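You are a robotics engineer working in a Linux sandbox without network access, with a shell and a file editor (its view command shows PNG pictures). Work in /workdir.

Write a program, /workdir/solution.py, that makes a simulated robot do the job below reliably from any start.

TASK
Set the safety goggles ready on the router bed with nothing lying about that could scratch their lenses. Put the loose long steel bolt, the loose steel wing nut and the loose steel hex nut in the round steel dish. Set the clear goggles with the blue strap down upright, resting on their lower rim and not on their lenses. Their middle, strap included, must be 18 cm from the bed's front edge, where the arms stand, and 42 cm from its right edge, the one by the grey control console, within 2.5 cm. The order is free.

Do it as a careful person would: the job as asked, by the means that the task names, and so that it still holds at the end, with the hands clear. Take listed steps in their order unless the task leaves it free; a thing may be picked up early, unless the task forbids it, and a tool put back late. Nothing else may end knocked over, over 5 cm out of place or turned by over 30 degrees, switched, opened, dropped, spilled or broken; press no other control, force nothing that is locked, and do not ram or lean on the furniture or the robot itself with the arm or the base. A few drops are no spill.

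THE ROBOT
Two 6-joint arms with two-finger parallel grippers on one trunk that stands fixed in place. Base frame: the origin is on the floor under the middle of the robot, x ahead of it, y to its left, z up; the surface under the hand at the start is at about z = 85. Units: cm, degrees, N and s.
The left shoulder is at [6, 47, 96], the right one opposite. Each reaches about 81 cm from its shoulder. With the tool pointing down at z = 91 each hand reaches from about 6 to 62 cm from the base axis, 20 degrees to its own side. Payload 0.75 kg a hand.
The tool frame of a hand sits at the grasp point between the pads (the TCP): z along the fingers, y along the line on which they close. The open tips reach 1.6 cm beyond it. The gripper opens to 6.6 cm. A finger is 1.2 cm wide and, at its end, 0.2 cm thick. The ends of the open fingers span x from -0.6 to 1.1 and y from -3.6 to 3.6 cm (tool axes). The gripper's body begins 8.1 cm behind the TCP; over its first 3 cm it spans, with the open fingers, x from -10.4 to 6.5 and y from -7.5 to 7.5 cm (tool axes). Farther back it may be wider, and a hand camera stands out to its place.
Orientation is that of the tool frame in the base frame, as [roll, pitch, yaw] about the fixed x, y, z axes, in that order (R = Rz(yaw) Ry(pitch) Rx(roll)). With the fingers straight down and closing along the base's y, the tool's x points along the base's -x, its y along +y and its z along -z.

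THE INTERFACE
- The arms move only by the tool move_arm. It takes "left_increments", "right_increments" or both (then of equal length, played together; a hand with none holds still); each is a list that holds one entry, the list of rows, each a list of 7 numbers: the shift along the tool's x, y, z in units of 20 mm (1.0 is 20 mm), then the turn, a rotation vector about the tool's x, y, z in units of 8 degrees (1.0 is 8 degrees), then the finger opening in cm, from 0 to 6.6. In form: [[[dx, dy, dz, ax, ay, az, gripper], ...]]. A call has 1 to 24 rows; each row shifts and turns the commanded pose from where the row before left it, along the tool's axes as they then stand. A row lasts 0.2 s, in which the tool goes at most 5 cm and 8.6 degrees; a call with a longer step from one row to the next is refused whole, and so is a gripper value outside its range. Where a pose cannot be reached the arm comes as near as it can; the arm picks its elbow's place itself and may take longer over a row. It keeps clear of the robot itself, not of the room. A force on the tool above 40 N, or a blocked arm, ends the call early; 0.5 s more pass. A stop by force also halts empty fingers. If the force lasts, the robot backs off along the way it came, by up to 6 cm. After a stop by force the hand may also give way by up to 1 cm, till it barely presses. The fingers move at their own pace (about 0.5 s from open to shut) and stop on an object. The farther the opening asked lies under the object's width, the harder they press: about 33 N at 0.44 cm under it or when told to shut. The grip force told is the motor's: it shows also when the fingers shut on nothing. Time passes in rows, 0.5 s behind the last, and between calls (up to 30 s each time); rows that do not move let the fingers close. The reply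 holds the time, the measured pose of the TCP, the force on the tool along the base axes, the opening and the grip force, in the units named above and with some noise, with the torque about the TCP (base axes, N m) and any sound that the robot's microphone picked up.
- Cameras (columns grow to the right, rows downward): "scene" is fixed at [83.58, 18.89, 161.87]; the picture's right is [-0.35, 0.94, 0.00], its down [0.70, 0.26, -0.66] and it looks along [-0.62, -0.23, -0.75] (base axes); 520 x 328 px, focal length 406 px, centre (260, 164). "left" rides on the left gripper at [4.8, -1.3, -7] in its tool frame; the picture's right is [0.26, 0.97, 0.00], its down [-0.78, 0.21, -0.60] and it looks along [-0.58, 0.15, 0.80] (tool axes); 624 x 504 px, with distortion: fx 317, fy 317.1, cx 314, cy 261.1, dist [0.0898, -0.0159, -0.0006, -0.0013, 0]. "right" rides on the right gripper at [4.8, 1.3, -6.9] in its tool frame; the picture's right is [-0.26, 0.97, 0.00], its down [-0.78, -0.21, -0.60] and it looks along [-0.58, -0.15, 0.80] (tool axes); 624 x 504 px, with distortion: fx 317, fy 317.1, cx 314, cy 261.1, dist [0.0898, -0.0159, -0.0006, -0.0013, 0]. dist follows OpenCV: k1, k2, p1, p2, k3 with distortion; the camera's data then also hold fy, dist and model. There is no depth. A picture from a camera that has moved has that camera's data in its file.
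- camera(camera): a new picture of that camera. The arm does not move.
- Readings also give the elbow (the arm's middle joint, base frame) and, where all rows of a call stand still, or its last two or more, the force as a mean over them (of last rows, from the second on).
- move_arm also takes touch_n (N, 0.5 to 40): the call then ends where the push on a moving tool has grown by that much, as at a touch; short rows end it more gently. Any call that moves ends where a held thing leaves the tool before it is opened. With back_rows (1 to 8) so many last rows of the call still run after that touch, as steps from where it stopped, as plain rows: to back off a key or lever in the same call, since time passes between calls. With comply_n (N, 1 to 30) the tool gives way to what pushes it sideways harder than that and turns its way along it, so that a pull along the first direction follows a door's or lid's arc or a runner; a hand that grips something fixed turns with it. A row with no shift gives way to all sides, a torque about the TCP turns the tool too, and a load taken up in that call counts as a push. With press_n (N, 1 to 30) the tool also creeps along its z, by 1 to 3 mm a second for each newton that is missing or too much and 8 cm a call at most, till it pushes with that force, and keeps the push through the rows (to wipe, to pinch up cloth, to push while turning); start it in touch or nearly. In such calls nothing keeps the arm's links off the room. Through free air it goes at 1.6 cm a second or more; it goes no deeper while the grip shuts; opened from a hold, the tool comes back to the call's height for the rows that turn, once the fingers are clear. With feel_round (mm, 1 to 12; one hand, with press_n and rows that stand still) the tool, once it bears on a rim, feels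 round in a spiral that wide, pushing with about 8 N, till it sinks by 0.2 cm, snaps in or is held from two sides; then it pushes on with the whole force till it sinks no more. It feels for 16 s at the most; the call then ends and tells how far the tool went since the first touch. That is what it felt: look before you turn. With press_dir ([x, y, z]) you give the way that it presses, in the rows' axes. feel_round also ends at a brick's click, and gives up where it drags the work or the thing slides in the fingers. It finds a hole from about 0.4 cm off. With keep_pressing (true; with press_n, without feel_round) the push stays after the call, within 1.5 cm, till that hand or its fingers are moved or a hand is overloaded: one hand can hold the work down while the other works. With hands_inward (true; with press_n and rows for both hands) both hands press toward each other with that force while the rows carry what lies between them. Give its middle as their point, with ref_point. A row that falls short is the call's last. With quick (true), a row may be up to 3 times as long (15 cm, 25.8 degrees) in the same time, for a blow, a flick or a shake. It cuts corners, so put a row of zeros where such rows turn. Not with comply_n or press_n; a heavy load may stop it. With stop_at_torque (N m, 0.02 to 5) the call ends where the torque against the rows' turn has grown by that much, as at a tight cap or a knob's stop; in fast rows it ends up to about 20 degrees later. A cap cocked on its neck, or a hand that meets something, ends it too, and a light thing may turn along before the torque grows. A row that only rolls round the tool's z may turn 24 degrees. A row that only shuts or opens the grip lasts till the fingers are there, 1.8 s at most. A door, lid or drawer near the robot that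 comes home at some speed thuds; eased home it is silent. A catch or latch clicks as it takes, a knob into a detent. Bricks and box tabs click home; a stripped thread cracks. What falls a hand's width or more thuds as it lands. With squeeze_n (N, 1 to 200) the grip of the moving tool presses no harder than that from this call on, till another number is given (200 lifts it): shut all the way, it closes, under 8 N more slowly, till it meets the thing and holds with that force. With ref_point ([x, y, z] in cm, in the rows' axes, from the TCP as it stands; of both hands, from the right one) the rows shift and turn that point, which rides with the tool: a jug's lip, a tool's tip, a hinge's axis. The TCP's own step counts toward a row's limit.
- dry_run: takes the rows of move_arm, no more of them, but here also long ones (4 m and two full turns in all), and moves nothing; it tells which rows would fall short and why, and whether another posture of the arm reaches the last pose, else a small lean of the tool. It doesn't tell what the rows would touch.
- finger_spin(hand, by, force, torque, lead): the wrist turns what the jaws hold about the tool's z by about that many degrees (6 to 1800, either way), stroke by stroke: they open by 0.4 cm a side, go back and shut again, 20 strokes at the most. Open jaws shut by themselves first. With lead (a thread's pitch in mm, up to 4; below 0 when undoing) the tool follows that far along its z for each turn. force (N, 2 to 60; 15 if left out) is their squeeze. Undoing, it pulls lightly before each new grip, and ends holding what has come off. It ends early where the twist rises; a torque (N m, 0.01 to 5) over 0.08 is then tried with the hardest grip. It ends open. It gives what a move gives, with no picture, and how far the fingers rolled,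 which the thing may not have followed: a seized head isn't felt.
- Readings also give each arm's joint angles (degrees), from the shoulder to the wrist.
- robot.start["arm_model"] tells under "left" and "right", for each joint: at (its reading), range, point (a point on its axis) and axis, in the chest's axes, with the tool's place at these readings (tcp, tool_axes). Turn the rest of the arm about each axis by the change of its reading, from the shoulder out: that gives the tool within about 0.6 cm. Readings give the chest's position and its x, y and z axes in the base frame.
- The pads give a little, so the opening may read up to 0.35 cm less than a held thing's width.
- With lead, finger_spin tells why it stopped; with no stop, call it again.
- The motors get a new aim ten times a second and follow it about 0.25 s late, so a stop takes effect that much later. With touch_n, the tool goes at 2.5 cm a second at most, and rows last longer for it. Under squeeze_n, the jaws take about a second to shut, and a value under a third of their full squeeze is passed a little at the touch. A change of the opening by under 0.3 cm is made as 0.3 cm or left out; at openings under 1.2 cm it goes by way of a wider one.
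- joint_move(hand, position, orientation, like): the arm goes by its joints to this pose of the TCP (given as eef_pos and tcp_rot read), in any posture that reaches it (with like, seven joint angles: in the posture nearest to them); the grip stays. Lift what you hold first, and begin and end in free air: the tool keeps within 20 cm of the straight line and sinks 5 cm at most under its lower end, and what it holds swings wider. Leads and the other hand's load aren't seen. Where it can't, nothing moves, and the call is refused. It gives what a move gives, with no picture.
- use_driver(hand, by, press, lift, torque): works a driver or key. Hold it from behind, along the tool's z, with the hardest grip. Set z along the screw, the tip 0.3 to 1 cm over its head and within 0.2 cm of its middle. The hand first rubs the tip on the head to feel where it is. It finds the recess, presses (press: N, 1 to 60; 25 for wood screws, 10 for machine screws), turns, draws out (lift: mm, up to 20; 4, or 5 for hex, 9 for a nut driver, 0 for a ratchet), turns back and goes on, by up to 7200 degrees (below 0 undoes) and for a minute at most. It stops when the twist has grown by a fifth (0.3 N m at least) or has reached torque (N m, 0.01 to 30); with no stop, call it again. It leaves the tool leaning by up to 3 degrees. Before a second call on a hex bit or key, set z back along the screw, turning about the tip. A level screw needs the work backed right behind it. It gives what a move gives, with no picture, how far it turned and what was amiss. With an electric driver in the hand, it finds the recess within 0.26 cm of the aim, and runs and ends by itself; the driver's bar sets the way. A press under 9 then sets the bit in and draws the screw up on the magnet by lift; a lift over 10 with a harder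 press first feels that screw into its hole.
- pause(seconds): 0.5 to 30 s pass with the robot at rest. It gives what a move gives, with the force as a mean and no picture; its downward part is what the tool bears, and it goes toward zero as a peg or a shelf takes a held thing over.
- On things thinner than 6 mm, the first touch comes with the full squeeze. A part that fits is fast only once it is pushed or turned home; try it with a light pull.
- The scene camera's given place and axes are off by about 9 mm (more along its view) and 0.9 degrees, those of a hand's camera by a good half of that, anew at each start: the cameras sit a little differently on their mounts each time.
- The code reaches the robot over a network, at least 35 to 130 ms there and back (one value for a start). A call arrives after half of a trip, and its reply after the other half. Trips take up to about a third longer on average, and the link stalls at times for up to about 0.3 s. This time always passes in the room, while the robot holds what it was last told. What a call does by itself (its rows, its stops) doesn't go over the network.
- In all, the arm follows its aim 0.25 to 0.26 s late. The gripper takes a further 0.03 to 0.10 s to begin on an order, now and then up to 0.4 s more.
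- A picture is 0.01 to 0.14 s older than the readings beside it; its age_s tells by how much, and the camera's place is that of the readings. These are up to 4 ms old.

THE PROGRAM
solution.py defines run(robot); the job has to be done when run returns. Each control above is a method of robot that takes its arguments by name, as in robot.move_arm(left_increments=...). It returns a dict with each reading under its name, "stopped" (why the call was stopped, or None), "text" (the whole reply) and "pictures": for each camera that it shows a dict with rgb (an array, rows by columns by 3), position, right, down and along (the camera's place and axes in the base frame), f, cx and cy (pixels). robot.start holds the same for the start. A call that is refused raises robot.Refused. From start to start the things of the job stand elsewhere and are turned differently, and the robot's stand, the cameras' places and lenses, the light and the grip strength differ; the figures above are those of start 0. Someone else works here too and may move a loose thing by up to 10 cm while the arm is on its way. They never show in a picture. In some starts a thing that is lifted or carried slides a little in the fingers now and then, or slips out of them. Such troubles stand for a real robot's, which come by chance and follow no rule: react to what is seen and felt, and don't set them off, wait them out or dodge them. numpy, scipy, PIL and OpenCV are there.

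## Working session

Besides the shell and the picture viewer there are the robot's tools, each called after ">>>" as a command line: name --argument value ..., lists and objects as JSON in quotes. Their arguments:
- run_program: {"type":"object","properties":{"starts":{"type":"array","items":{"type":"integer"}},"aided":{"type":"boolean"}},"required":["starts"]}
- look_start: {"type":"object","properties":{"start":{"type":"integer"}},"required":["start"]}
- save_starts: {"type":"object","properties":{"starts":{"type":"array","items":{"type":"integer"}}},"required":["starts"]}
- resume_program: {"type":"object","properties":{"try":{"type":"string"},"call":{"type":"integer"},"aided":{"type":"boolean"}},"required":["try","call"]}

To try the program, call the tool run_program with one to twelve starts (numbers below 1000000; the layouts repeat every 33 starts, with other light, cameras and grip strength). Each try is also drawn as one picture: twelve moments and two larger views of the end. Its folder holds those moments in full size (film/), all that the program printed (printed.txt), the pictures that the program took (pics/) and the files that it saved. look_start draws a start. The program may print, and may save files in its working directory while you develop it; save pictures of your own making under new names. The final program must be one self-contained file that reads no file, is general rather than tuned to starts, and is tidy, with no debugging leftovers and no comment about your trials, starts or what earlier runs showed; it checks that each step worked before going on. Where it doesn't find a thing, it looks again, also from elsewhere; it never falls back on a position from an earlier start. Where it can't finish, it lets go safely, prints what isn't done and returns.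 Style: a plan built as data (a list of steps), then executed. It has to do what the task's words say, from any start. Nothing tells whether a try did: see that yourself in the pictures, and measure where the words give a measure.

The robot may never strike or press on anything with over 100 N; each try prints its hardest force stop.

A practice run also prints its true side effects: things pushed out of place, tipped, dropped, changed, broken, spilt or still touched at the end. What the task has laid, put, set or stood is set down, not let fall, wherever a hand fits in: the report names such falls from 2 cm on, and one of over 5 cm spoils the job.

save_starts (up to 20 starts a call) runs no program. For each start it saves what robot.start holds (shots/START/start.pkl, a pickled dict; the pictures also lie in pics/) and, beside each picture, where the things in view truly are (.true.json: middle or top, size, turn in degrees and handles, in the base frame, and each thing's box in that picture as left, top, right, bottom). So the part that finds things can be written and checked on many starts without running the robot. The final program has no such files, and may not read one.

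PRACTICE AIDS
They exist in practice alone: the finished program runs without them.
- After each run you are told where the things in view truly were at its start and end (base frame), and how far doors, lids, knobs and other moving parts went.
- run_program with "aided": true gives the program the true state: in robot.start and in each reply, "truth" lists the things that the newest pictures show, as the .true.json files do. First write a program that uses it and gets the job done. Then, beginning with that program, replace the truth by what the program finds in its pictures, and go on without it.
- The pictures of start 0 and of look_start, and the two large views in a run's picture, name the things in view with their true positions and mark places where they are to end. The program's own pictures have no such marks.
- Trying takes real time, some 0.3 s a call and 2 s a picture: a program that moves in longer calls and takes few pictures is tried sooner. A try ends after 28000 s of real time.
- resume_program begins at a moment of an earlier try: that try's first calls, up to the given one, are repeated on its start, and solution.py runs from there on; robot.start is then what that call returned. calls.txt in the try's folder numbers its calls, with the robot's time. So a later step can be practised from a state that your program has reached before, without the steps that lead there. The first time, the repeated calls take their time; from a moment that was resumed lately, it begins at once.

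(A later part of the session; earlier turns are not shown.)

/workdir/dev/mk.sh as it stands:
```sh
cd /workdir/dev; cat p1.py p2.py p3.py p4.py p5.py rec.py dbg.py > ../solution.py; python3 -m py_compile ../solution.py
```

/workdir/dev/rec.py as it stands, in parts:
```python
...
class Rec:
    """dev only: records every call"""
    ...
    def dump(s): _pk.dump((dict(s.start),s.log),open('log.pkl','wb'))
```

```bash
cd /workdir; cat dev/p4.py; cat dev/rec.py dev/dbg.py
```

```text
# ---------------------------------------------------------------------------------- planning

@dataclass
class Hold:
    """A way to take a thing."""
    along: float        # where along its length
    level: float        # at which height it is gripped
    tips: float         # height of the fingertips; at 0 they feel for the bed
    across: float       # the line on which the fingers close, as a turn from its length
    period: float       # the turn after which that line suits again
    leeway: float       # how far that line may well be off
    opening: float
    widths: tuple       # least and most opening at which it is held
    squeeze: float = 30
    cost: float = 0


@dataclass
class Grasp:
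    arm: Arm
    pose: tuple
    hold: Hold
    thing: Thing

    def thing_at(self, pose):
        """Where the thing gets to when the hand goes to a pose."""
        spin = pose[1] @ self.pose[1].T
        place = pose[0][:2] + spin[:2, :2] @ (self.thing.place - self.pose[0][:2])
        return replace(self.thing, place=place, yaw=self.thing.yaw + bearing(spin[:, 0]))

    def shifted_to(self, place, lift=0.0):
        """The hand's pose with the thing, unturned, over a place."""
        return self.pose[0] + [*(place - self.thing.place), lift], self.pose[1]

    def swung_to(self, place, lift=0.0, twist=0.0):
        """The hand's pose over a place, turned along with the arm and by twist about the vertical."""
        tip = np.append(place, self.pose[0][2] + lift)
        swung = bearing(tip - self.arm.shoulder) - bearing(self.pose[0] - self.arm.shoulder)
        return tip, rot_z(swung + twist) @ self.pose[1]


HOLDS = {"bolt": [Hold(-0.5, 0.7, 0, 90, 180, 12, 3.2, (0.4, 2.2))],
         "hex nut": [Hold(0, 0.4, 0, 30, 60, 10, 3.4, (0.4, 2.2))],
         "wing nut": [Hold(0, 0.5, 0, 90, 180, 22, 3.1, (0.15, 4)),             # by its hub
                      Hold(0, 1.4, 0.3, 0, 180, 7, 5.6, (0.15, 4), cost=2)],    # by its wings' ends
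         "goggles": [Hold(5.8, 7.3, 5.6, 0, 180, 5, WIDE, (2.5, 5.2), squeeze=15)]}     # by the frame's top
SWING_HEIGHT = GOGGLES_HEIGHT + 6       # from here up the fingertips may swing freely
HOVER = DISH_HEIGHT + 1.3               # this far up a hand takes its last look, and a part clears the rim
# The gripper's rail, camera and drive: from x, to x, half width, distance behind the fingertips.
HAND_BLOCKS = [(-2.9, 2.8, 7.5, 9.6), (2.8, 6.2, 2.3, 8.3), (-10.8, -2.9, 2.5, 10.2)]
HAND_CORNERS = np.array([(x, y, -behind) for low, high, half, behind in HAND_BLOCKS
                         for x in (low, high) for y in (-half, half)])


def wrapped(angle, period):
    return (angle + period / 2) % period - period / 2


def shortfall(value, wanted):
    return max(wanted - value, 0) ** 2


def hovering(pose, by=HOVER):
    return drawn_back(pose, pose[0][2] - BED + by)


def strain(arm, pose):
    """A cost for a stretched elbow, with which the arm is stiff and feels little, and for a wound wrist."""
    joints = arm.joints_for(pose)
    return shortfall(joints[2], 50) / 120 + (joints[5] / 200) ** 2


def clearance(pose, gap, points):
    """How far the hand stays from these points; negative where it would meet one."""
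    x, y, z = ((points - pose[0]) @ pose[1]).T
    spread = finger_spread(np.clip(-z, 0, 8), gap)
    outside = [(abs(x) - spread[:, 0], abs(y) - spread[:, 1], z)]
    outside += [(np.maximum(low - x, x - high), abs(y) - half, z + behind)
                for low, high, half, behind in HAND_BLOCKS]
    return np.max(outside, axis=1).min(initial=10)


def cheapest(choices, further_cost):
    """Of (cost, choice) pairs, the choice that costs least with its further cost; None if none will do."""
    best, least = None, np.inf
    for cost, choice in sorted(choices, key=lambda pair: pair[0]):
        if cost >= least:
            break
        cost += further_cost(choice)
        if cost < least:
            best, least = choice, cost
    return best


def plan_grasp(arms, thing, obstacles, delivers):
    """The best way to take a thing. delivers(grasp) tells whether the thing gets to its goal by it."""
    obstacles = obstacles[length(obstacles - over(thing.place)) < 24]
    leans = [*product(range(0, 46, 4), [0]), *product((7, 14, 21, 28), range(0, 360, 30))]
    choices = []
    for arm, hold, (lean, way) in product(arms, HOLDS[thing.name], leans):
        aim = over(thing.point(hold.along), hold.level)
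        leaning = turn(rot_z(bearing(aim - arm.shoulder) + way)[:, 1] * -lean)
        for spin in range(0, 360, 10):
            axes = leaning @ downward(thing.yaw + hold.across + spin)
            off = wrapped(bearing(axes[:, 1]) - thing.yaw - hold.across, hold.period) / hold.leeway
            uneven = axes[2, 1] / 0.12
            if abs(off) < 2.1 and abs(uneven) < 1.8:
                dip = abs(axes[2]) @ finger_spread(0, hold.opening)
                grasp = Grasp(arm, drawn_back((aim, axes), hold.tips + dip), hold, thing)
                choices.append((hold.cost + off ** 2 + uneven ** 2 + (lean / 20) ** 2, grasp))

    def further_cost(grasp):
        arm, pose = grasp.arm, grasp.pose
        body_height = pose[0][2] - BED + (HAND_CORNERS @ pose[1][2]).min()
        if body_height < 1.5 or not arm.reaches(raised(pose, -0.5), raised(pose, 1.5), hovering(pose),
                                                drawn_back(pose, SWING_HEIGHT)):
            return np.inf
        room = min(clearance(pose, grasp.hold.opening, obstacles), clearance(hovering(pose), WIDE, obstacles))
        return (3 * shortfall(room, 1) + 0.3 * shortfall(body_height, 5.5) + strain(arm, pose)
                + 8 * (not delivers(grasp)))

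    best = cheapest(choices, further_cost)
    if best is None:
        raise Trouble(f"no hand reaches the {thing.name}")
    return best


def plan_set_down(grasp, spots, obstacles):
    """The best pose to set a held part down at, of spots given as (cost, place, height)."""
    arm, nearest = grasp.arm, KDTree(obstacles)

    def further_cost(pose):
        if not arm.reaches(raised(pose, -0.5), raised(pose, 1.5), *line(arm.pose, hovering(pose), 5)):
            return np.inf
        return (10 * shortfall(nearest.query(grasp.thing_at(pose).points)[0].min(), 1.2)
                + 5 * shortfall(clearance(pose, arm.gap + 1, obstacles), 1) + strain(arm, pose))

    best = cheapest([(cost + (twist / 90) ** 2, grasp.swung_to(place, height, twist))
                     for (cost, place, height), twist in product(spots, range(-90, 91, 15))], further_cost)
    if best is None:
        raise Trouble(f"there is nowhere in reach to set the {grasp.thing.name} down")
    return best


def is_free(grasp, route, obstacles):
    """Whether the hand with its load gets from pose to pose of a route without meeting anything."""
    for pose in (pose for start, end in zip(route, route[1:]) for pose in line(start, end, 0.5)):
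        high = obstacles[obstacles[:, 2] > BED + pose[0][2] - grasp.pose[0][2] - 0.7, :2]
        room = KDTree(grasp.thing_at(pose).points[:, :2]).query(high)[0].min(initial=10)
        if min(room, clearance(pose, grasp.arm.gap, obstacles)) < 0.6 or not grasp.arm.reaches(pose):
            return False
    return True


def plan_slide(arms, dish, moves, contents, obstacles):
    """An arm and the two poses between which its shut fingers draw the dish along from inside.

    moves holds (cost, shift of the dish) pairs to choose from.
    """
    nearest = KDTree(obstacles[:, :2])
    choices = []
    for (cost, move), arm, lean in product(moves, arms, (0, 10, 20, 30)):
        room = nearest.query([dish.place + move / 2, dish.place + move])[0].min() - DISH_RADIUS
        axes = downward(bearing(over(dish.place) - arm.shoulder), -lean)
        start, end = ((over(dish.place + move / length(move) * far, DISH_FLOOR + 1.1), axes)
                      for far in (DISH_FLOOR_RADIUS - 0.9, DISH_FLOOR_RADIUS + 0.1 + length(move)))
        choices.append((cost + 10 * shortfall(room, 1) + (lean / 20) ** 2, (arm, start, end)))

    def further_cost(choice):
        arm, start, end = choice
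        if not arm.reaches(start, end, drawn_back(start, SWING_HEIGHT), drawn_back(end, SWING_HEIGHT)):
            return np.inf
        return 10 * shortfall(clearance(start, 0, contents), 0.6) + strain(arm, end)

    best = cheapest(choices, further_cost)
    if best is None:
        raise Trouble("no hand can slide the dish")
    return best


def plan_views(arms, place, distance, first_side):
    """Arms and poses that show a place from three sides, above the fingers in the picture."""
    usable = []
    for arm, yaw, pitch in product(arms, range(0, 360, 20), range(-30, 41, 10)):
        axes = downward(yaw, pitch)
        sight = axes @ arm.mount[1] @ [0, -0.31, 0.95]
        pose = over(place, 1) - distance * sight + axes @ (TIP - arm.mount[0]), axes
        if pose[0][2] > BED + SWING_HEIGHT and pose[0][0] > 22 and arm.reaches(pose):
            awkward = 0.004 * length(pose[0] - arm.shoulder) + 0.0004 * abs(arm.joints_for(pose)[3::2]).sum()
            usable.append((awkward, sight, (arm, pose)))
    views = []
    for side in first_side + np.array([0, 120, 240])[:len(usable)]:
        wanted = rot_z(side) @ [0.31, 0, -0.95]
        best = np.argmin([awkward + length(sight - wanted) for awkward, sight, _ in usable])
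        views.append(usable.pop(best)[2])
    return sorted(views, key=lambda view: view[0].side)




import pickle as _pk
class Rec:
    """dev only: records every call"""
    def __init__(s,robot): s.r=robot; s.start=robot.start; s.Refused=robot.Refused; s.log=[]
    def __getattr__(s,n):
        def f(**k):
            r=getattr(s.r,n)(**k); s.log.append((n,k,dict(r))); return r
        return f
    def dump(s): _pk.dump((dict(s.start),s.log),open('log.pkl','wb'))


_run = run
def run(robot):
    robot = Rec(robot)
    try: _run(robot)
    finally: robot.dump()
```

```bash
cd /workdir; cat dev/p2.py; sh dev/mk.sh; ls; cat dev/ld.py dev/tr.py dev/ed.py; df -h . | tail -1
```

```text
# ---------------------------------------------------------------------------------- pictures

def camera_axes(picture):
    return Rotation.from_matrix(np.c_[picture["right"], picture["down"], picture["along"]]).as_matrix()


def finger_spread(up, gap):
    """How far the fingers extend along the tool's x and y at this distance behind their tips."""
    return np.stack([0.55 + 0.37 * up, gap / 2 + 0.3 + 0.35 * up, up], -1)


class View:
    """A hand camera's picture with the camera's true pose."""

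    def __init__(self, arm, picture):
        self.arm, self.rgb, self.gap = arm, np.asarray(picture["rgb"], np.uint8), arm.gap
        self.lens = np.array([[picture["f"], 0, picture["cx"] - 0.5],
                              [0, picture.get("fy", picture["f"]), picture["cy"] - 0.5], [0, 0, 1]])
        self.distortion = np.array(picture.get("dist", np.zeros(5)), float)
        tool_axes = camera_axes(picture) @ arm.given_mount[1].T
        self.joints = arm.inverse(picture["position"] - tool_axes @ arm.given_mount[0], tool_axes)
        self.relocate()

    def relocate(self):
        """Take over the arm's calibration."""
        self.tool = place, axes = self.arm.forward(self.joints + self.arm.errors[:6])
        mount_place, mount_axes = self.arm.mount
        self.place, self.axes = place + axes @ mount_place, axes @ mount_axes

    def rays(self, pixels):
        """Unit rays through pixels, in the camera's axes."""
        flat = cv2.undistortPoints(np.float64(pixels).reshape(-1, 1, 2), self.lens, self.distortion)
        rays = np.c_[flat.reshape(-1, 2), np.ones(len(flat))]
        return rays / length(rays)[:, None]

    def pixels(self, points):
        """Where points show in the picture; those out of view land far outside it."""
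        local = (np.asarray(points, float) - self.place) @ self.axes
        depth = np.maximum(local[..., 2], 0.55 * length(local[..., :2]) + 1e-9)
        x, y = local[..., 0] / depth, local[..., 1] / depth
        k1, k2, p1, p2, k3 = self.distortion
        r = x * x + y * y
        gain = 1 + r * (k1 + r * (k2 + r * k3))
        bent = np.stack([x * gain + 2 * p1 * x * y + p2 * (r + 2 * x * x),
                         y * gain + 2 * p2 * x * y + p1 * (r + 2 * y * y)], -1)
        return bent * self.lens.diagonal()[:2] + self.lens[:2, 2]

    def outline(self, solids, margin):
        """A mask of what convex solids, given by their points, cover in the picture."""
        mask = np.zeros(self.rgb.shape[:2], np.uint8)
        for solid in solids:
            if np.any((solid - self.place) @ self.axes[:, 2] > 0):
                hull = cv2.convexHull(np.int32(self.pixels(solid)))
                width = 2 * margin * self.lens[0, 0] / length(solid - self.place).mean()
                cv2.polylines(cv2.fillConvexPoly(mask, hull, 1), [hull], True, 1, int(width) + 3)
        return mask > 0

    @cached_property
    def layers(self):
        """Per pixel: how grey, how like the bed and how detailed it is, and whether no finger hides it."""
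        fingers = self.arm.fingers
        if self.gap < WIDE - 0.2:
            wedge = np.array([finger_spread(up, self.gap) * [x, y, -1]
                              for up, x, y in product((0, 7), (-1, 1), (-1, 1))])
            fingers = self.outline([self.tool[0] + (TIP + wedge) @ self.tool[1].T], 0)
            fingers = np.maximum.accumulate(fingers)
        free = cv2.erode(np.uint8(~fingers), np.ones((11, 11)))
        red, green, blue = cv2.split(cv2.GaussianBlur(np.float32(self.rgb), (0, 0), 0.7))
        tint = np.log((blue + 5) / (red * self.arm.bed_tint + 5))
        bed = (free > 0) & (abs(tint) < 0.15) & (red > 45)
        wood = np.clip(2 - tint / 0.2, 0, 1) * np.clip(red / np.median(np.append(red[bed], 100)), 0, 1)
        light = np.log(green + 15)
        detail = abs(light - cv2.GaussianBlur(light, (0, 0), 3))
        return np.float32(np.dstack([np.clip(tint / 0.6, -0.1, 1), wood, np.clip(detail / 0.15, 0, 1), free]))

    def sample(self, points, hidden):
        """The layers at a list of points, with the last one turned into this view's weight there."""
        pixels = np.float32(np.resize(self.pixels(points), (len(points) // 1024 + 1, 1024, 2)))
        values = cv2.remap(self.layers, pixels, None, cv2.INTER_LINEAR).reshape(-1, 4)[:len(points)]
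        seen = np.flatnonzero(values[:, 3] > 0)
        sight = points[seen] - self.place
        distance = length(sight)
        values[seen, 3] *= (35 * sight[:, 2] / distance / np.maximum(distance, 18)) ** 2
        if hidden:
            values[seen[hidden(self, sight, pixels.reshape(-1, 2)[seen])], 3] = 0
        return values


GREY, WOOD, DETAIL = range(3)


def evidence(views, points, layer, hidden=None):
    """A layer at points as a mean over the views, and how well each point is seen (0 to 1).

    A surface shows sharply only in points at its own height. hidden(view, sight lines, pixels)
    tells which lines of sight are to be left out.
    """
    total, weight = 0.0, 0.0
    for view in views:
        values = view.sample(points.reshape(-1, 3), hidden).reshape(points.shape[:-1] + (4,))
        total, weight = total + values[..., layer] * values[..., 3], weight + values[..., 3]
    return total / (weight + 1e-4), np.minimum(weight / 0.1, 1)


def grid(xs, ys, height):
    return np.stack(np.broadcast_arrays(xs[:, None], ys, BED + height), -1)


# ------------------------------------------------------------------------------- calibration

def find_fingers(views):
    """The open fingers' mask (what is dark in all of a hand's views) and rays to their tips' corners."""
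    red = np.percentile([view.rgb[..., 0] for view in views], 80, axis=0)
    dark = ndimage.binary_opening(red < 0.55 * np.percentile(red, 70))
    labels, _ = ndimage.label(dark)
    mask = dark & (np.bincount(labels.ravel())[labels] > 5000)
    rows, columns = np.nonzero(mask & ~ndimage.binary_erosion(mask, border_value=1))
    rays = views[0].rays(np.c_[columns, rows])
    place, axes = views[0].arm.given_mount
    along = rays @ axes.T
    rim = place + along * (TIP[2] - place[2]) / np.maximum(along[:, 2:], 0.05)
    outward = rim[:, 0] - abs(rim[:, 1])
    tips = [rays[np.argmax(outward - 100 * (length(rim - corner) > 2.5))] for corner in TIP_CORNERS]
    return mask, np.array(tips)


def find_bed_tint(views):
    """The ratio of blue to red in which a camera shows the brown bed."""
    red, green, blue = np.float32([view.rgb[::4, ::4] for view in views]).T
    brown = (red > 1.35 * blue) & (red > green) & (green > blue) & (red > 50)
    return np.median(blue[brown] / red[brown])


def match_views(views):
    """Features seen in two views each: the views' numbers and the two rays."""
    sift, matcher = cv2.SIFT_create(nfeatures=1500, contrastThreshold=0.012), cv2.BFMatcher()
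    features = {}
    for number, view in enumerate(views):
        free = cv2.erode(np.uint8(~view.arm.fingers), np.ones((15, 15)))
        spots, looks = sift.detectAndCompute(cv2.cvtColor(view.rgb, cv2.COLOR_RGB2GRAY), free)
        if len(spots) > 20:
            features[number] = (view.rays([spot.pt for spot in spots]),
                                np.sqrt(looks / looks.sum(1, keepdims=True)))
    pairs, rays = [], []
    for a, b in combinations(features, 2):
        nearest = matcher.knnMatch(features[a][1], features[b][1], k=2)
        found = np.array([(features[a][0][m.queryIdx], features[b][0][m.trainIdx])
                          for m, rival in nearest if m.distance < 0.78 * rival.distance])
        if len(found) < 12:
            continue
        landing = [view.place + ray * (BED + 2 - view.place[2]) / np.minimum(ray[:, 2:], -0.05)
                   for view, ray in ((views[a], found[:, 0] @ views[a].axes.T),
                                     (views[b], found[:, 1] @ views[b].axes.T))]
        found = found[length(landing[0] - landing[1]) < 15]
        if len(found) < 12:
            continue
        flat = found[..., :2] / found[..., 2:]
        _, agree = cv2.findEssentialMat(flat[:, 0].copy(), flat[:, 1].copy(), np.eye(3), cv2.RANSAC,
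                                        0.999, 0.004)
        if agree is not None and agree.sum() >= 10:
            rays.extend(found[agree.ravel() > 0])
            pairs.extend([(a, b)] * int(agree.sum()))
    return np.array(pairs), np.array(rays)


def calibrate(arms, views):
    """Fit the joints' zeros and the cameras' mounts so that matched rays meet."""
    tips = []
    for arm in arms:
        own_views = [view for view in views if view.arm is arm]
        arm.fingers, corners = find_fingers(own_views)
        arm.bed_tint = find_bed_tint(own_views)
        tips.append(corners)
    pairs, rays = match_views(views)
    if len(pairs) < 200:
        raise Trouble("the pictures have too little in common to calibrate the arms")
    focal = views[0].lens[0, 0]

    def ray_gaps(errors):
        for arm, own in zip(arms, errors.reshape(len(arms), -1)):
            arm.errors = own.copy()
        for view in views:
            view.relocate()
        places = np.array([view.place for view in views])[pairs]
        along = np.einsum("npij,npj->npi", np.array([view.axes for view in views])[pairs], rays)
        normals = np.cross((places[:, 1] - places[:, 0])[:, None], along)
        return focal * (normals[:, 0] * along[:, 1]).sum(1) / length(normals.reshape(-1, 6))

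    def misfit(errors, scale):
        gaps = ray_gaps(errors) / scale
        corners = np.array([(TIP_CORNERS - arm.mount[0]) @ arm.mount[1] for arm in arms])
        off = focal * (corners / length(corners)[..., None] - tips).ravel() / (5 * scale)
        return np.r_[0.5 * np.sign(gaps) * np.sqrt(np.log1p(gaps ** 2)),
                     3.0 * np.sign(off) * np.sqrt(np.log1p(off ** 2)),
                     errors / np.tile(ERROR_SPREAD, len(arms))]

    errors = np.zeros(len(ERROR_SPREAD) * len(arms))
    for scale in (10, 3, 0.7):
        errors = least_squares(misfit, errors, args=(scale,), max_nfev=15).x
    left_over = np.median(abs(ray_gaps(errors)))
    print(f"calibrated on {len(pairs)} matches, to {left_over:.2f} px")
    if left_over > 0.8:
        raise Trouble("the pictures do not agree after calibration")


__pycache__
dev
pics
runs
shots
solution.py
start0
import pickle,sys,os,glob,numpy as np,cv2
from mont import mont
np.set_printoptions(precision=2,suppress=True,linewidth=200)
for _f in ('p1.py','p2.py','p3.py','p4.py','p5.py'):
    if os.path.exists('/workdir/dev/'+_f): exec(compile(open('/workdir/dev/'+_f).read(),'/workdir/dev/'+_f,'exec'))
class Fake: pass
def loadrun(d,cache=True):
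    """-> arms, views (first 20 = survey), truth dict, log"""
    d=d if os.path.exists(d) else '/workdir/runs/'+d
    st,log=pickle.load(open(d+'/log.pkl','rb')); rb=Fake(); rb.start=st
    arms={s:Arm(rb,s) for s in('left','right')};V=[];T={}
    if isinstance(log[0],dict): log=[x for r in log for x in(('move_arm',{},r['last']),('camera',{'camera':r['cam']},r))];N=52
    else: N=20
    for n,k,r in [('start',{},st)]+log:
        if 'left_eef_pos' in r:
            for a in arms.values(): a.reply=r
        if n=='camera' and k['camera'] in arms:
            V.append(View(arms[k['camera']],r['pictures'][k['camera']])); V[-1].truth=r.get('truth')
        for t in r.get('truth') or []:
            if t.get('foot_top_z',[0])[0]<85.3: T.setdefault(t['name'],t)
    arms=list(arms.values())
    if cache and os.path.exists(d+'/cal.pkl'):
        for a,e in zip(arms,pickle.load(open(d+'/cal.pkl','rb'))): a.errors,a.fingers,a.bed_tint=e
    else:
        calibrate(arms,V[:N]); pickle.dump([(a.errors,a.fingers,a.bed_tint) for a in arms],open(d+'/cal.pkl','wb'))
    for v in V: v.relocate()
    return arms,V,T,log
def crop(v,c,r,size=150,gamma=.8):
    u=v.pixels(np.array(c,float));h=r*330/length(v.place-c)
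    if not(h<u[0]<624-h and h<u[1]<504-h) or v.arm.fingers[int(u[1]),int(u[0])]: return None
    k=size/2/h
    return cv2.warpAffine((255*(v.rgb[...,::-1]/255)**gamma).astype(np.uint8),np.array([[k,0,size/2-k*u[0]],[0,k,size/2-k*u[1]]]),(size,size),flags=cv2.INTER_CUBIC)
from ld import *
arms,V,T,log=loadrun(sys.argv[1]);a0,a1=int(sys.argv[2]),int(sys.argv[3])
A={a.side:a for a in arms}
for i,(n,k,r) in list(enumerate(log))[a0:a1 or None]:
    if n=='camera': print(i,n,k);continue
    s=k.get('hand') or ('left' if 'left_increments' in k else 'right');a=A[s];a.reply=r
    rows=np.array(k.get(s+'_increments',[[[0]*7]])[0])
    print(i,n[:5],s[0],len(rows),rows[:,:3].sum(0)*2,'g%.1f'%rows[-1,6],'tip',a.pose[0],'F',np.array(r[s+'_ft_force']),r[s+'_finger_gap'],r[s+'_grasp_force'],(r['stopped'] or '')[:90])
def sub(f,*pairs):
    s=open(f).read()
    for a,b in zip(pairs[::2],pairs[1::2]):
        assert s.count(a)==1,(f,a,s.count(a)); s=s.replace(a,b)
    open(f,'w').write(s)
def between(f,a,b,new):
    s=open(f).read();i=s.index(a);j=s.index(b,i) if b else len(s);open(f,'w').write(s[:i]+new+s[j:])
/dev/vda        252G  2.8G   79G   4% /
```

>>> run_program --starts '[3,5]' --aided true

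```text
start 3: the program ran to its end; ended at 301 s after 219 calls; force stops 0; side effects: none; picture: runs/009_start3/film.png
truly, at the start (base frame, cm): bolt middle [42.6, 33.2, 85.9], turned 133.0 degrees; steel parts dish middle [39.2, 12.5, 87.1], turned -3.0 degrees; wing nut middle [59.3, 5.2, 86.0], turned -120.0 degrees; nut middle [36.1, 32.8, 85.4], turned -139.0 degrees; safety goggles middle [38.4, -6.9, 88.7], turned 89.0 degrees; router bed front strip top [39.8, 6.0, 85.0], turned -90.0 degrees; locating pin middle [56.0, -7.5, 87.6], turned -90.0 degrees; tool setter pad middle [57.0, -14.0, 86.8], slid to -0.0 (shut 0.0, open 0.3); locating pin middle [59.0, -7.5, 87.6], turned -90.0 degrees; tool setter middle [57.0, -14.0, 85.8], turned -90.0 degrees; pin block middle [60.5, -7.5, 86.0], turned -90.0 degrees; locating pin middle [62.0, -7.5, 87.6], turned -90.0 degrees; engraving router bit middle [58.8, -20.5, 87.3], turned -90.0 degrees; bit rack middle [60.2, -20.5, 86.0], turned -90.0 degrees; locating pin middle [65.0, -7.5, 87.6], turned -90.0 degrees; ball-nose router bit middle [61.6, -20.5, 87.3], turned -90.0 degrees
truly, at the end (base frame, cm): bolt middle [36.3, 13.2, 87.3], turned 76.0 degrees; steel parts dish middle [39.2, 12.5, 87.1], turned -3.0 degrees; wing nut middle [40.3, 10.4, 87.4], turned -131.0 degrees; nut middle [40.7, 15.2, 86.8], turned -155.0 degrees; safety goggles middle [44.8, -25.1, 88.7], turned 90.0 degrees; router bed front strip top [39.8, 6.0, 85.0], turned -90.0 degrees; program dial middle [58.5, -51.5, 90.9], turned to 180.0 degrees (shut 0.0, open 180.0); power switch middle [58.5, -60.5, 90.9], turned to 0.0 degrees (shut 0.0, open 90.0); down jog key middle [56.6, -45.8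, 90.3], slid to -0.0 (shut 0.0, open 0.3); forward jog key middle [57.0, -40.3, 90.3], slid to -0.0 (shut 0.0, open 0.3); right jog key middle [59.5, -43.0, 90.3], slid to -0.0 (shut 0.0, open 0.3); up jog key middle [62.2, -45.8, 90.3], slid to -0.0 (shut 0.0, open 0.3); left jog key middle [59.5, -37.6, 90.3], slid to -0.0 (shut 0.0, open 0.3); back jog key middle [62.0, -40.3, 90.3], slid to -0.0 (shut 0.0, open 0.3); pause key middle [65.8, -52.2, 90.3], slid to -0.0 (shut 0.0, open 0.3); emergency stop button middle [67.2, -60.5, 92.0], slid to 0.0 (shut 0.0, open 0.8)
truly, parts that move: tool setter pad slides from 0 (shut) to 3 (open) mm: -0 at the start, -0 to -0 on the way, -0 at the end; emergency stop button slides from 0 (shut) to 8 (open) mm: 0 at the start, 0 to 0 on the way, 0 at the end; pause key slides from 0 (shut) to 3 (open) mm: -0 at the start, -0 to -0 on the way, -0 at the end; up jog key slides from 0 (shut) to 3 (open) mm: -0 at the start, -0 to -0 on the way, -0 at the end; right jog key slides from 0 (shut) to 3 (open) mm: -0 at the start, -0 to -0 on the way, -0 at the end; start key slides from 0 (shut) to 3 (open) mm: -0 at the start, -0 to -0 on the way, -0 at the end; forward jog key slides from 0 (shut) to 3 (open) mm: -0 at the start, -0 to -0 on the way, -0 at the end; left jog key slides from 0 (shut) to 3 (open) mm: -0 at the start, -0 to -0 on the way, -0 at the end
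calibrated on 881 matches, to 0.35 px
seen [('bolt', [43.0, 32.6], 0.89), ('hex nut', [36.5, 32.3], 0.88), ('wing nut', [59.5, 4.4], 0.74), ('dish', [39.3, 12.0], 0.96), ('goggles', [38.1, -7.5], 0.92)]
grasp wing nut left across 0 lean 32 off -1 uneven -4 room 4.0
glance wing nut [-0.   -0.14] -2 0.6
gap 3.56
glance dish [ 0.07 -0.08] -5 0.86
[0.62, 0.46, 0.29, 0.21, 0.06, -0.17, -0.17, -0.17] [ 0.14 -0.07] 9.6
in dish? wing nut 0.99
seen [('wing nut', [40.5, 9.9], 0.99)]
grasp bolt left across 90 lean 0 off 0 uneven 0 room 2.9
glance bolt [ 0.15 -0.14] 0 0.86
[0.64, 0.55, 0.33, 0.19, 0.16, 0.16] [ 0.06 -0.05] 14.6
gap 0.83
glance dish [0.2 0.2] -2 0.9
[0.53, 0.34, 0.18, 0.06, 0.02, 0.02] [-0.02  0.02] 12.1
in dish? bolt 0.99
in dish? wing nut 0.99
seen [('bolt', [36.4, 12.6], 0.99)]
grasp hex nut left across 30 lean 0 off 0 uneven 0 room 5.4
glance hex nut [0. 0.] 49 0.88
[0.58, 0.42, 0.31, 0.15, 0.15, 0.15] [-0.02  0.01] 18.1
gap 1.55
glance dish [0.09 0.07] -7 0.91
[0.53, 0.37, 0.29, 0.29, 0.29] [-0.02  0.09] 12.7
in dish? bolt 0.99
in dish? wing nut 0.99
in dish? hex nut 1.0
seen [('hex nut', [40.8, 14.5], 1.0)]
grasp goggles right across 0 lean 7 off -0 uneven -1 room 4.6
glance goggles [ 0.09 -0.51] 12 0.95
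gap 4.21
lift 1.5
[0.49, 0.42, 0.42, 0.41, 0.41, 0.4] [-0.01 -0.04] 11.6
seen [('goggles', [44.3, -25.7], 0.88)]
in dish? bolt 0.99
in dish? wing nut 1.0
in dish? hex nut 1.0
seen [('hex nut', [40.9, 14.5], 1.0), ('bolt', [36.4, 12.4], 0.99), ('wing nut', [40.5, 10.0], 1.0), ('goggles', [44.3, -25.8], 0.89), ('dish', [39.3, 12.0], 0.97)]
all done

start 5: the program ran to its end; ended at 302 s after 224 calls; force stops 0; side effects: none; picture: runs/009_start5/film.png
truly, at the start (base frame, cm): bolt middle [25.7, 16.6, 85.9], turned 63.0 degrees; steel parts dish middle [40.8, 11.3, 87.1], turned 178.0 degrees; wing nut middle [52.0, 10.4, 86.0], turned -62.0 degrees; nut middle [46.1, 23.0, 85.4], turned 87.0 degrees; safety goggles middle [37.0, -13.0, 88.7], turned 0.0 degrees; router bed front strip top [34.8, 1.0, 85.0], turned -90.0 degrees; locating pin middle [51.0, -12.5, 87.6], turned -90.0 degrees; tool setter pad middle [52.0, -19.0, 86.8], slid to -0.0 (shut 0.0, open 0.3); locating pin middle [54.0, -12.5, 87.6], turned -90.0 degrees; tool setter middle [52.0, -19.0, 85.8], turned -90.0 degrees; pin block middle [55.5, -12.5, 86.0], turned -90.0 degrees; locating pin middle [57.0, -12.5, 87.6], turned -90.0 degrees; engraving router bit middle [53.8, -25.5, 87.3], turned -90.0 degrees; wing nut middle [55.9, 17.1, 87.6], turned -90.0 degrees; hold-down clamp middle [56.1, 17.1, 86.0], turned 91.0 degrees; clamp bolt middle [55.9, 17.1, 86.3], turned -90.0 degrees
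truly, at the end (base frame, cm): bolt middle [42.4, 11.8, 87.3], turned 106.0 degrees; steel parts dish middle [40.8, 11.3, 87.1], turned 178.0 degrees; wing nut middle [39.4, 8.4, 87.4], turned -78.0 degrees; nut middle [38.4, 12.8, 86.8], turned 43.0 degrees; safety goggles middle [39.6, -29.9, 88.7], turned 3.0 degrees; router bed front strip top [34.8, 1.0, 85.0], turned -90.0 degrees; down jog key middle [51.6, -50.8, 90.3], slid to -0.0 (shut 0.0, open 0.3); program dial middle [53.5, -56.5, 90.9], turned to 180.0 degrees (shut 0.0, open 180.0); forward jog key middle [52.0, -45.3, 90.3], slid to -0.0 (shut 0.0, open 0.3); power switch middle [53.5, -65.5, 90.9], turned to 0.0 degrees (shut 0.0, open 90.0); right jog key middle [54.5, -48.0, 90.3], slid to -0.0 (shut 0.0, open 0.3); up jog key middle [57.2, -50.8, 90.3], slid to -0.0 (shut 0.0, open 0.3); left jog key middle [54.5, -42.6, 90.3], slid to -0.0 (shut 0.0, open 0.3); back jog key middle [57.0, -45.3, 90.3], slid to -0.0 (shut 0.0, open 0.3); pause key middle [60.8, -57.2, 90.3], slid to -0.0 (shut 0.0, open 0.3); home key middle [59.9, -45.3, 90.3], slid to -0.0 (shut 0.0, open 0.3)
truly, parts that move: tool setter pad slides from 0 (shut) to 3 (open) mm: -0 at the start, -0 to -0 on the way, -0 at the end; power switch turns from 0 (shut) to 90 (open) degrees: 0 at the start, 0 to 0 on the way, 0 at the end; program dial turns from 0 (shut) to 180 (open) degrees: 180 at the start, 180 to 180 on the way, 180 at the end; emergency stop button slides from 0 (shut) to 8 (open) mm: 0 at the start, 0 to 0 on the way, 0 at the end; down jog key slides from 0 (shut) to 3 (open) mm: -0 at the start, -0 to -0 on the way, -0 at the end; pause key slides from 0 (shut) to 3 (open) mm: -0 at the start, -0 to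 -0 on the way, -0 at the end; up jog key slides from 0 (shut) to 3 (open) mm: -0 at the start, -0 to -0 on the way, -0 at the end; right jog key slides from 0 (shut) to 3 (open) mm: -0 at the start, -0 to -0 on the way, -0 at the end
calibrated on 1339 matches, to 0.35 px
seen [('bolt', [26.2, 16.4], 0.9), ('hex nut', [46.6, 22.7], 0.87), ('wing nut', [52.5, 10.1], 0.78), ('dish', [41.3, 11.0], 0.96), ('goggles', [37.4, -13.2], 0.82)]
grasp wing nut left across 90 lean 21 off -21 uneven -6 room 0.6
glance wing nut [-0.05  0.05] 0 0.77
[0.3, 0.25, 0.08, -0.1, -0.09, -0.12] [ 0.02 -0.02] 13.4
gap 1.32
glance dish [-0.06  0.14] 1 0.95
[0.59, 0.45, 0.23, 0.07, 0.06, 0.02, 0.01] [ 0.05 -0.22] 12.0
in dish? wing nut 0.98
seen [('wing nut', [39.9, 8.2], 0.98)]
grasp bolt left across 90 lean 0 off 0 uneven 0 room 5.0
glance bolt [-0.03 -0.11] 1 0.85
[0.63, 0.41, 0.25, 0.1, 0.07, 0.07] [0.02 0.01] 16.3
gap 0.87
glance dish [-0.05 -0.06] 2 0.93
[0.2, 0.07, -0.06, -0.09, -0.1] [-0.12 -0.01] 11.9
in dish? bolt 1.0
in dish? wing nut 0.98
seen [('bolt', [42.8, 11.3], 1.0)]
grasp hex nut left across 30 lean 0 off -0 uneven 0 room 1.8
glance hex nut [-0.2  0. ] -57 0.92
[0.51, 0.39, 0.22, 0.01, -0.11, -0.12, -0.12] [-0.14 -0.06] 14.1
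gap 1.54
glance dish [-0.09 -0.02] -4 0.94
[0.53, 0.43, 0.24, 0.12, 0.12, 0.12] [0.1  0.08] 14.8
in dish? bolt 0.99
in dish? wing nut 0.98
in dish? hex nut 0.99
seen [('hex nut', [38.9, 12.4], 0.99)]
grasp goggles right across 0 lean 0 off 0 uneven 0 room 9.9
glance goggles [-0.19 -0.1 ] 4 0.96
gap 4.23
lift 1.5
[0.47, 0.35, 0.15, 0.01, -0.02, -0.1, -0.15] [-0.07 -0.05] 16.8
seen [('goggles', [39.9, -30.1], 0.86)]
in dish? bolt 1.0
in dish? wing nut 0.99
in dish? hex nut 0.99
seen [('goggles', [39.9, -30.1], 0.88), ('hex nut', [38.7, 12.5], 0.99), ('bolt', [42.7, 11.3], 1.0), ('dish', [41.2, 11.0], 0.96), ('wing nut', [39.9, 8.1], 0.99)]
all done
```

View /workdir/runs/009_start3/film.png

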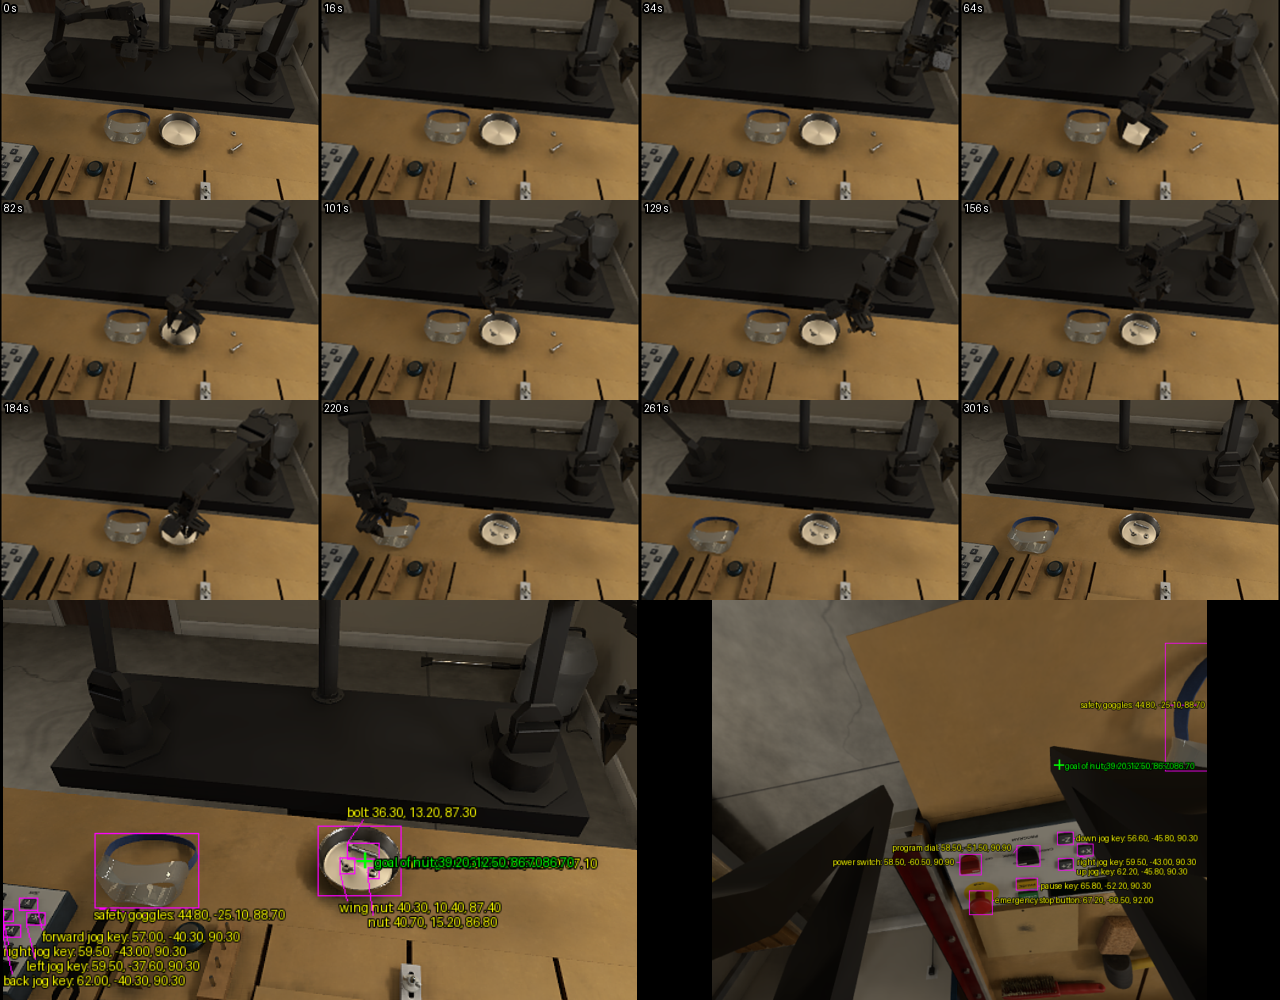

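```bash
cd /workdir; du -sh runs/009_start3; ls runs/009_start3; head -c 1500 runs/009_start3/calls.txt
```

```text
88M	runs/009_start3
calls.txt
film
film.png
log.pkl
pics
printed.txt
solution.py
1 1.9 s joint_move
2 5.0 s joint_move
3 5.1 s camera
4 6.6 s joint_move
5 6.7 s camera
6 9.1 s joint_move
7 9.2 s camera
8 11.1 s joint_move
9 11.1 s camera
10 13.0 s joint_move
11 13.1 s camera
12 14.2 s joint_move
13 14.3 s camera
14 16.3 s joint_move
15 16.4 s camera
16 18.2 s joint_move
17 18.3 s camera
18 21.6 s joint_move
19 21.8 s camera
20 23.2 s joint_move
21 23.3 s camera
22 25.7 s joint_move
23 28.5 s joint_move
24 28.6 s camera
25 30.1 s joint_move
26 30.2 s camera
27 31.7 s joint_move
28 31.8 s camera
29 33.8 s joint_move
30 33.9 s camera
31 36.0 s joint_move
32 36.1 s camera
33 37.5 s joint_move
34 37.6 s camera
35 39.8 s joint_move
36 39.9 s camera
37 41.6 s joint_move
38 41.7 s camera
39 43.3 s joint_move
40 43.4 s camera
41 44.9 s joint_move
42 45.0 s camera
43 63.6 s joint_move
44 65.6 s move_arm
45 65.7 s camera
46 67.4 s move_arm
47 69.0 s move_arm
48 71.2 s move_arm
49 72.6 s move_arm
50 73.7 s move_arm
51 76.5 s move_arm
52 77.3 s move_arm
53 80.3 s move_arm
54 80.4 s camera
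55 82.1 s move_arm
56 83.5 s move_arm
57 84.3 s move_arm
58 85.1 s move_arm
59 85.9 s move_arm
60 86.7 s move_arm
61 87.5 s move_arm
62 88.4 s move_arm
63 89.2 s move_arm
64 90.0 s move_arm
65 91.4 s move_arm
66 95.2 s move_arm
67 96.6 s move_arm
68 98.6 s joint_move
69 98.7 s camera
70 101.1 s joint_move
71 101.2 s camera
72 103.1 s joint_move
73 105.6 s joint_move
74 105.7 s camera
75 108.4 s joint_move
76 109.8 s joint_move
77 111.9 s move_arm
78 112.0 s camera
79 113.9 s move_arm
```

```bash
cd /workdir/dev; cat > dbg.py <<'EOF'


import builtins as _b
_rb=[None]
def dprint(*a):
    with open('dbg.txt','a') as f: _b.print(len(_rb[0].log) if _rb[0] else '',*a,file=f)
def print(*a):
    _b.print(*a); dprint('!!',*a)
_run = run
def run(robot):
    robot = _rb[0] = Rec(robot)
    try: _run(robot)
    finally: robot.dump()
EOF
cat > mk.sh <<'EOF'
cd /workdir/dev; cat p1.py p2.py p3.py p4.py p5.py rec.py dbg.py $1 | sed '/# DBG/s/print(/dprint(/' > ../solution.py; python3 -m py_compile ../solution.py
EOF
sh mk.sh; grep -c dprint ../solution.py
```

```text
9
```

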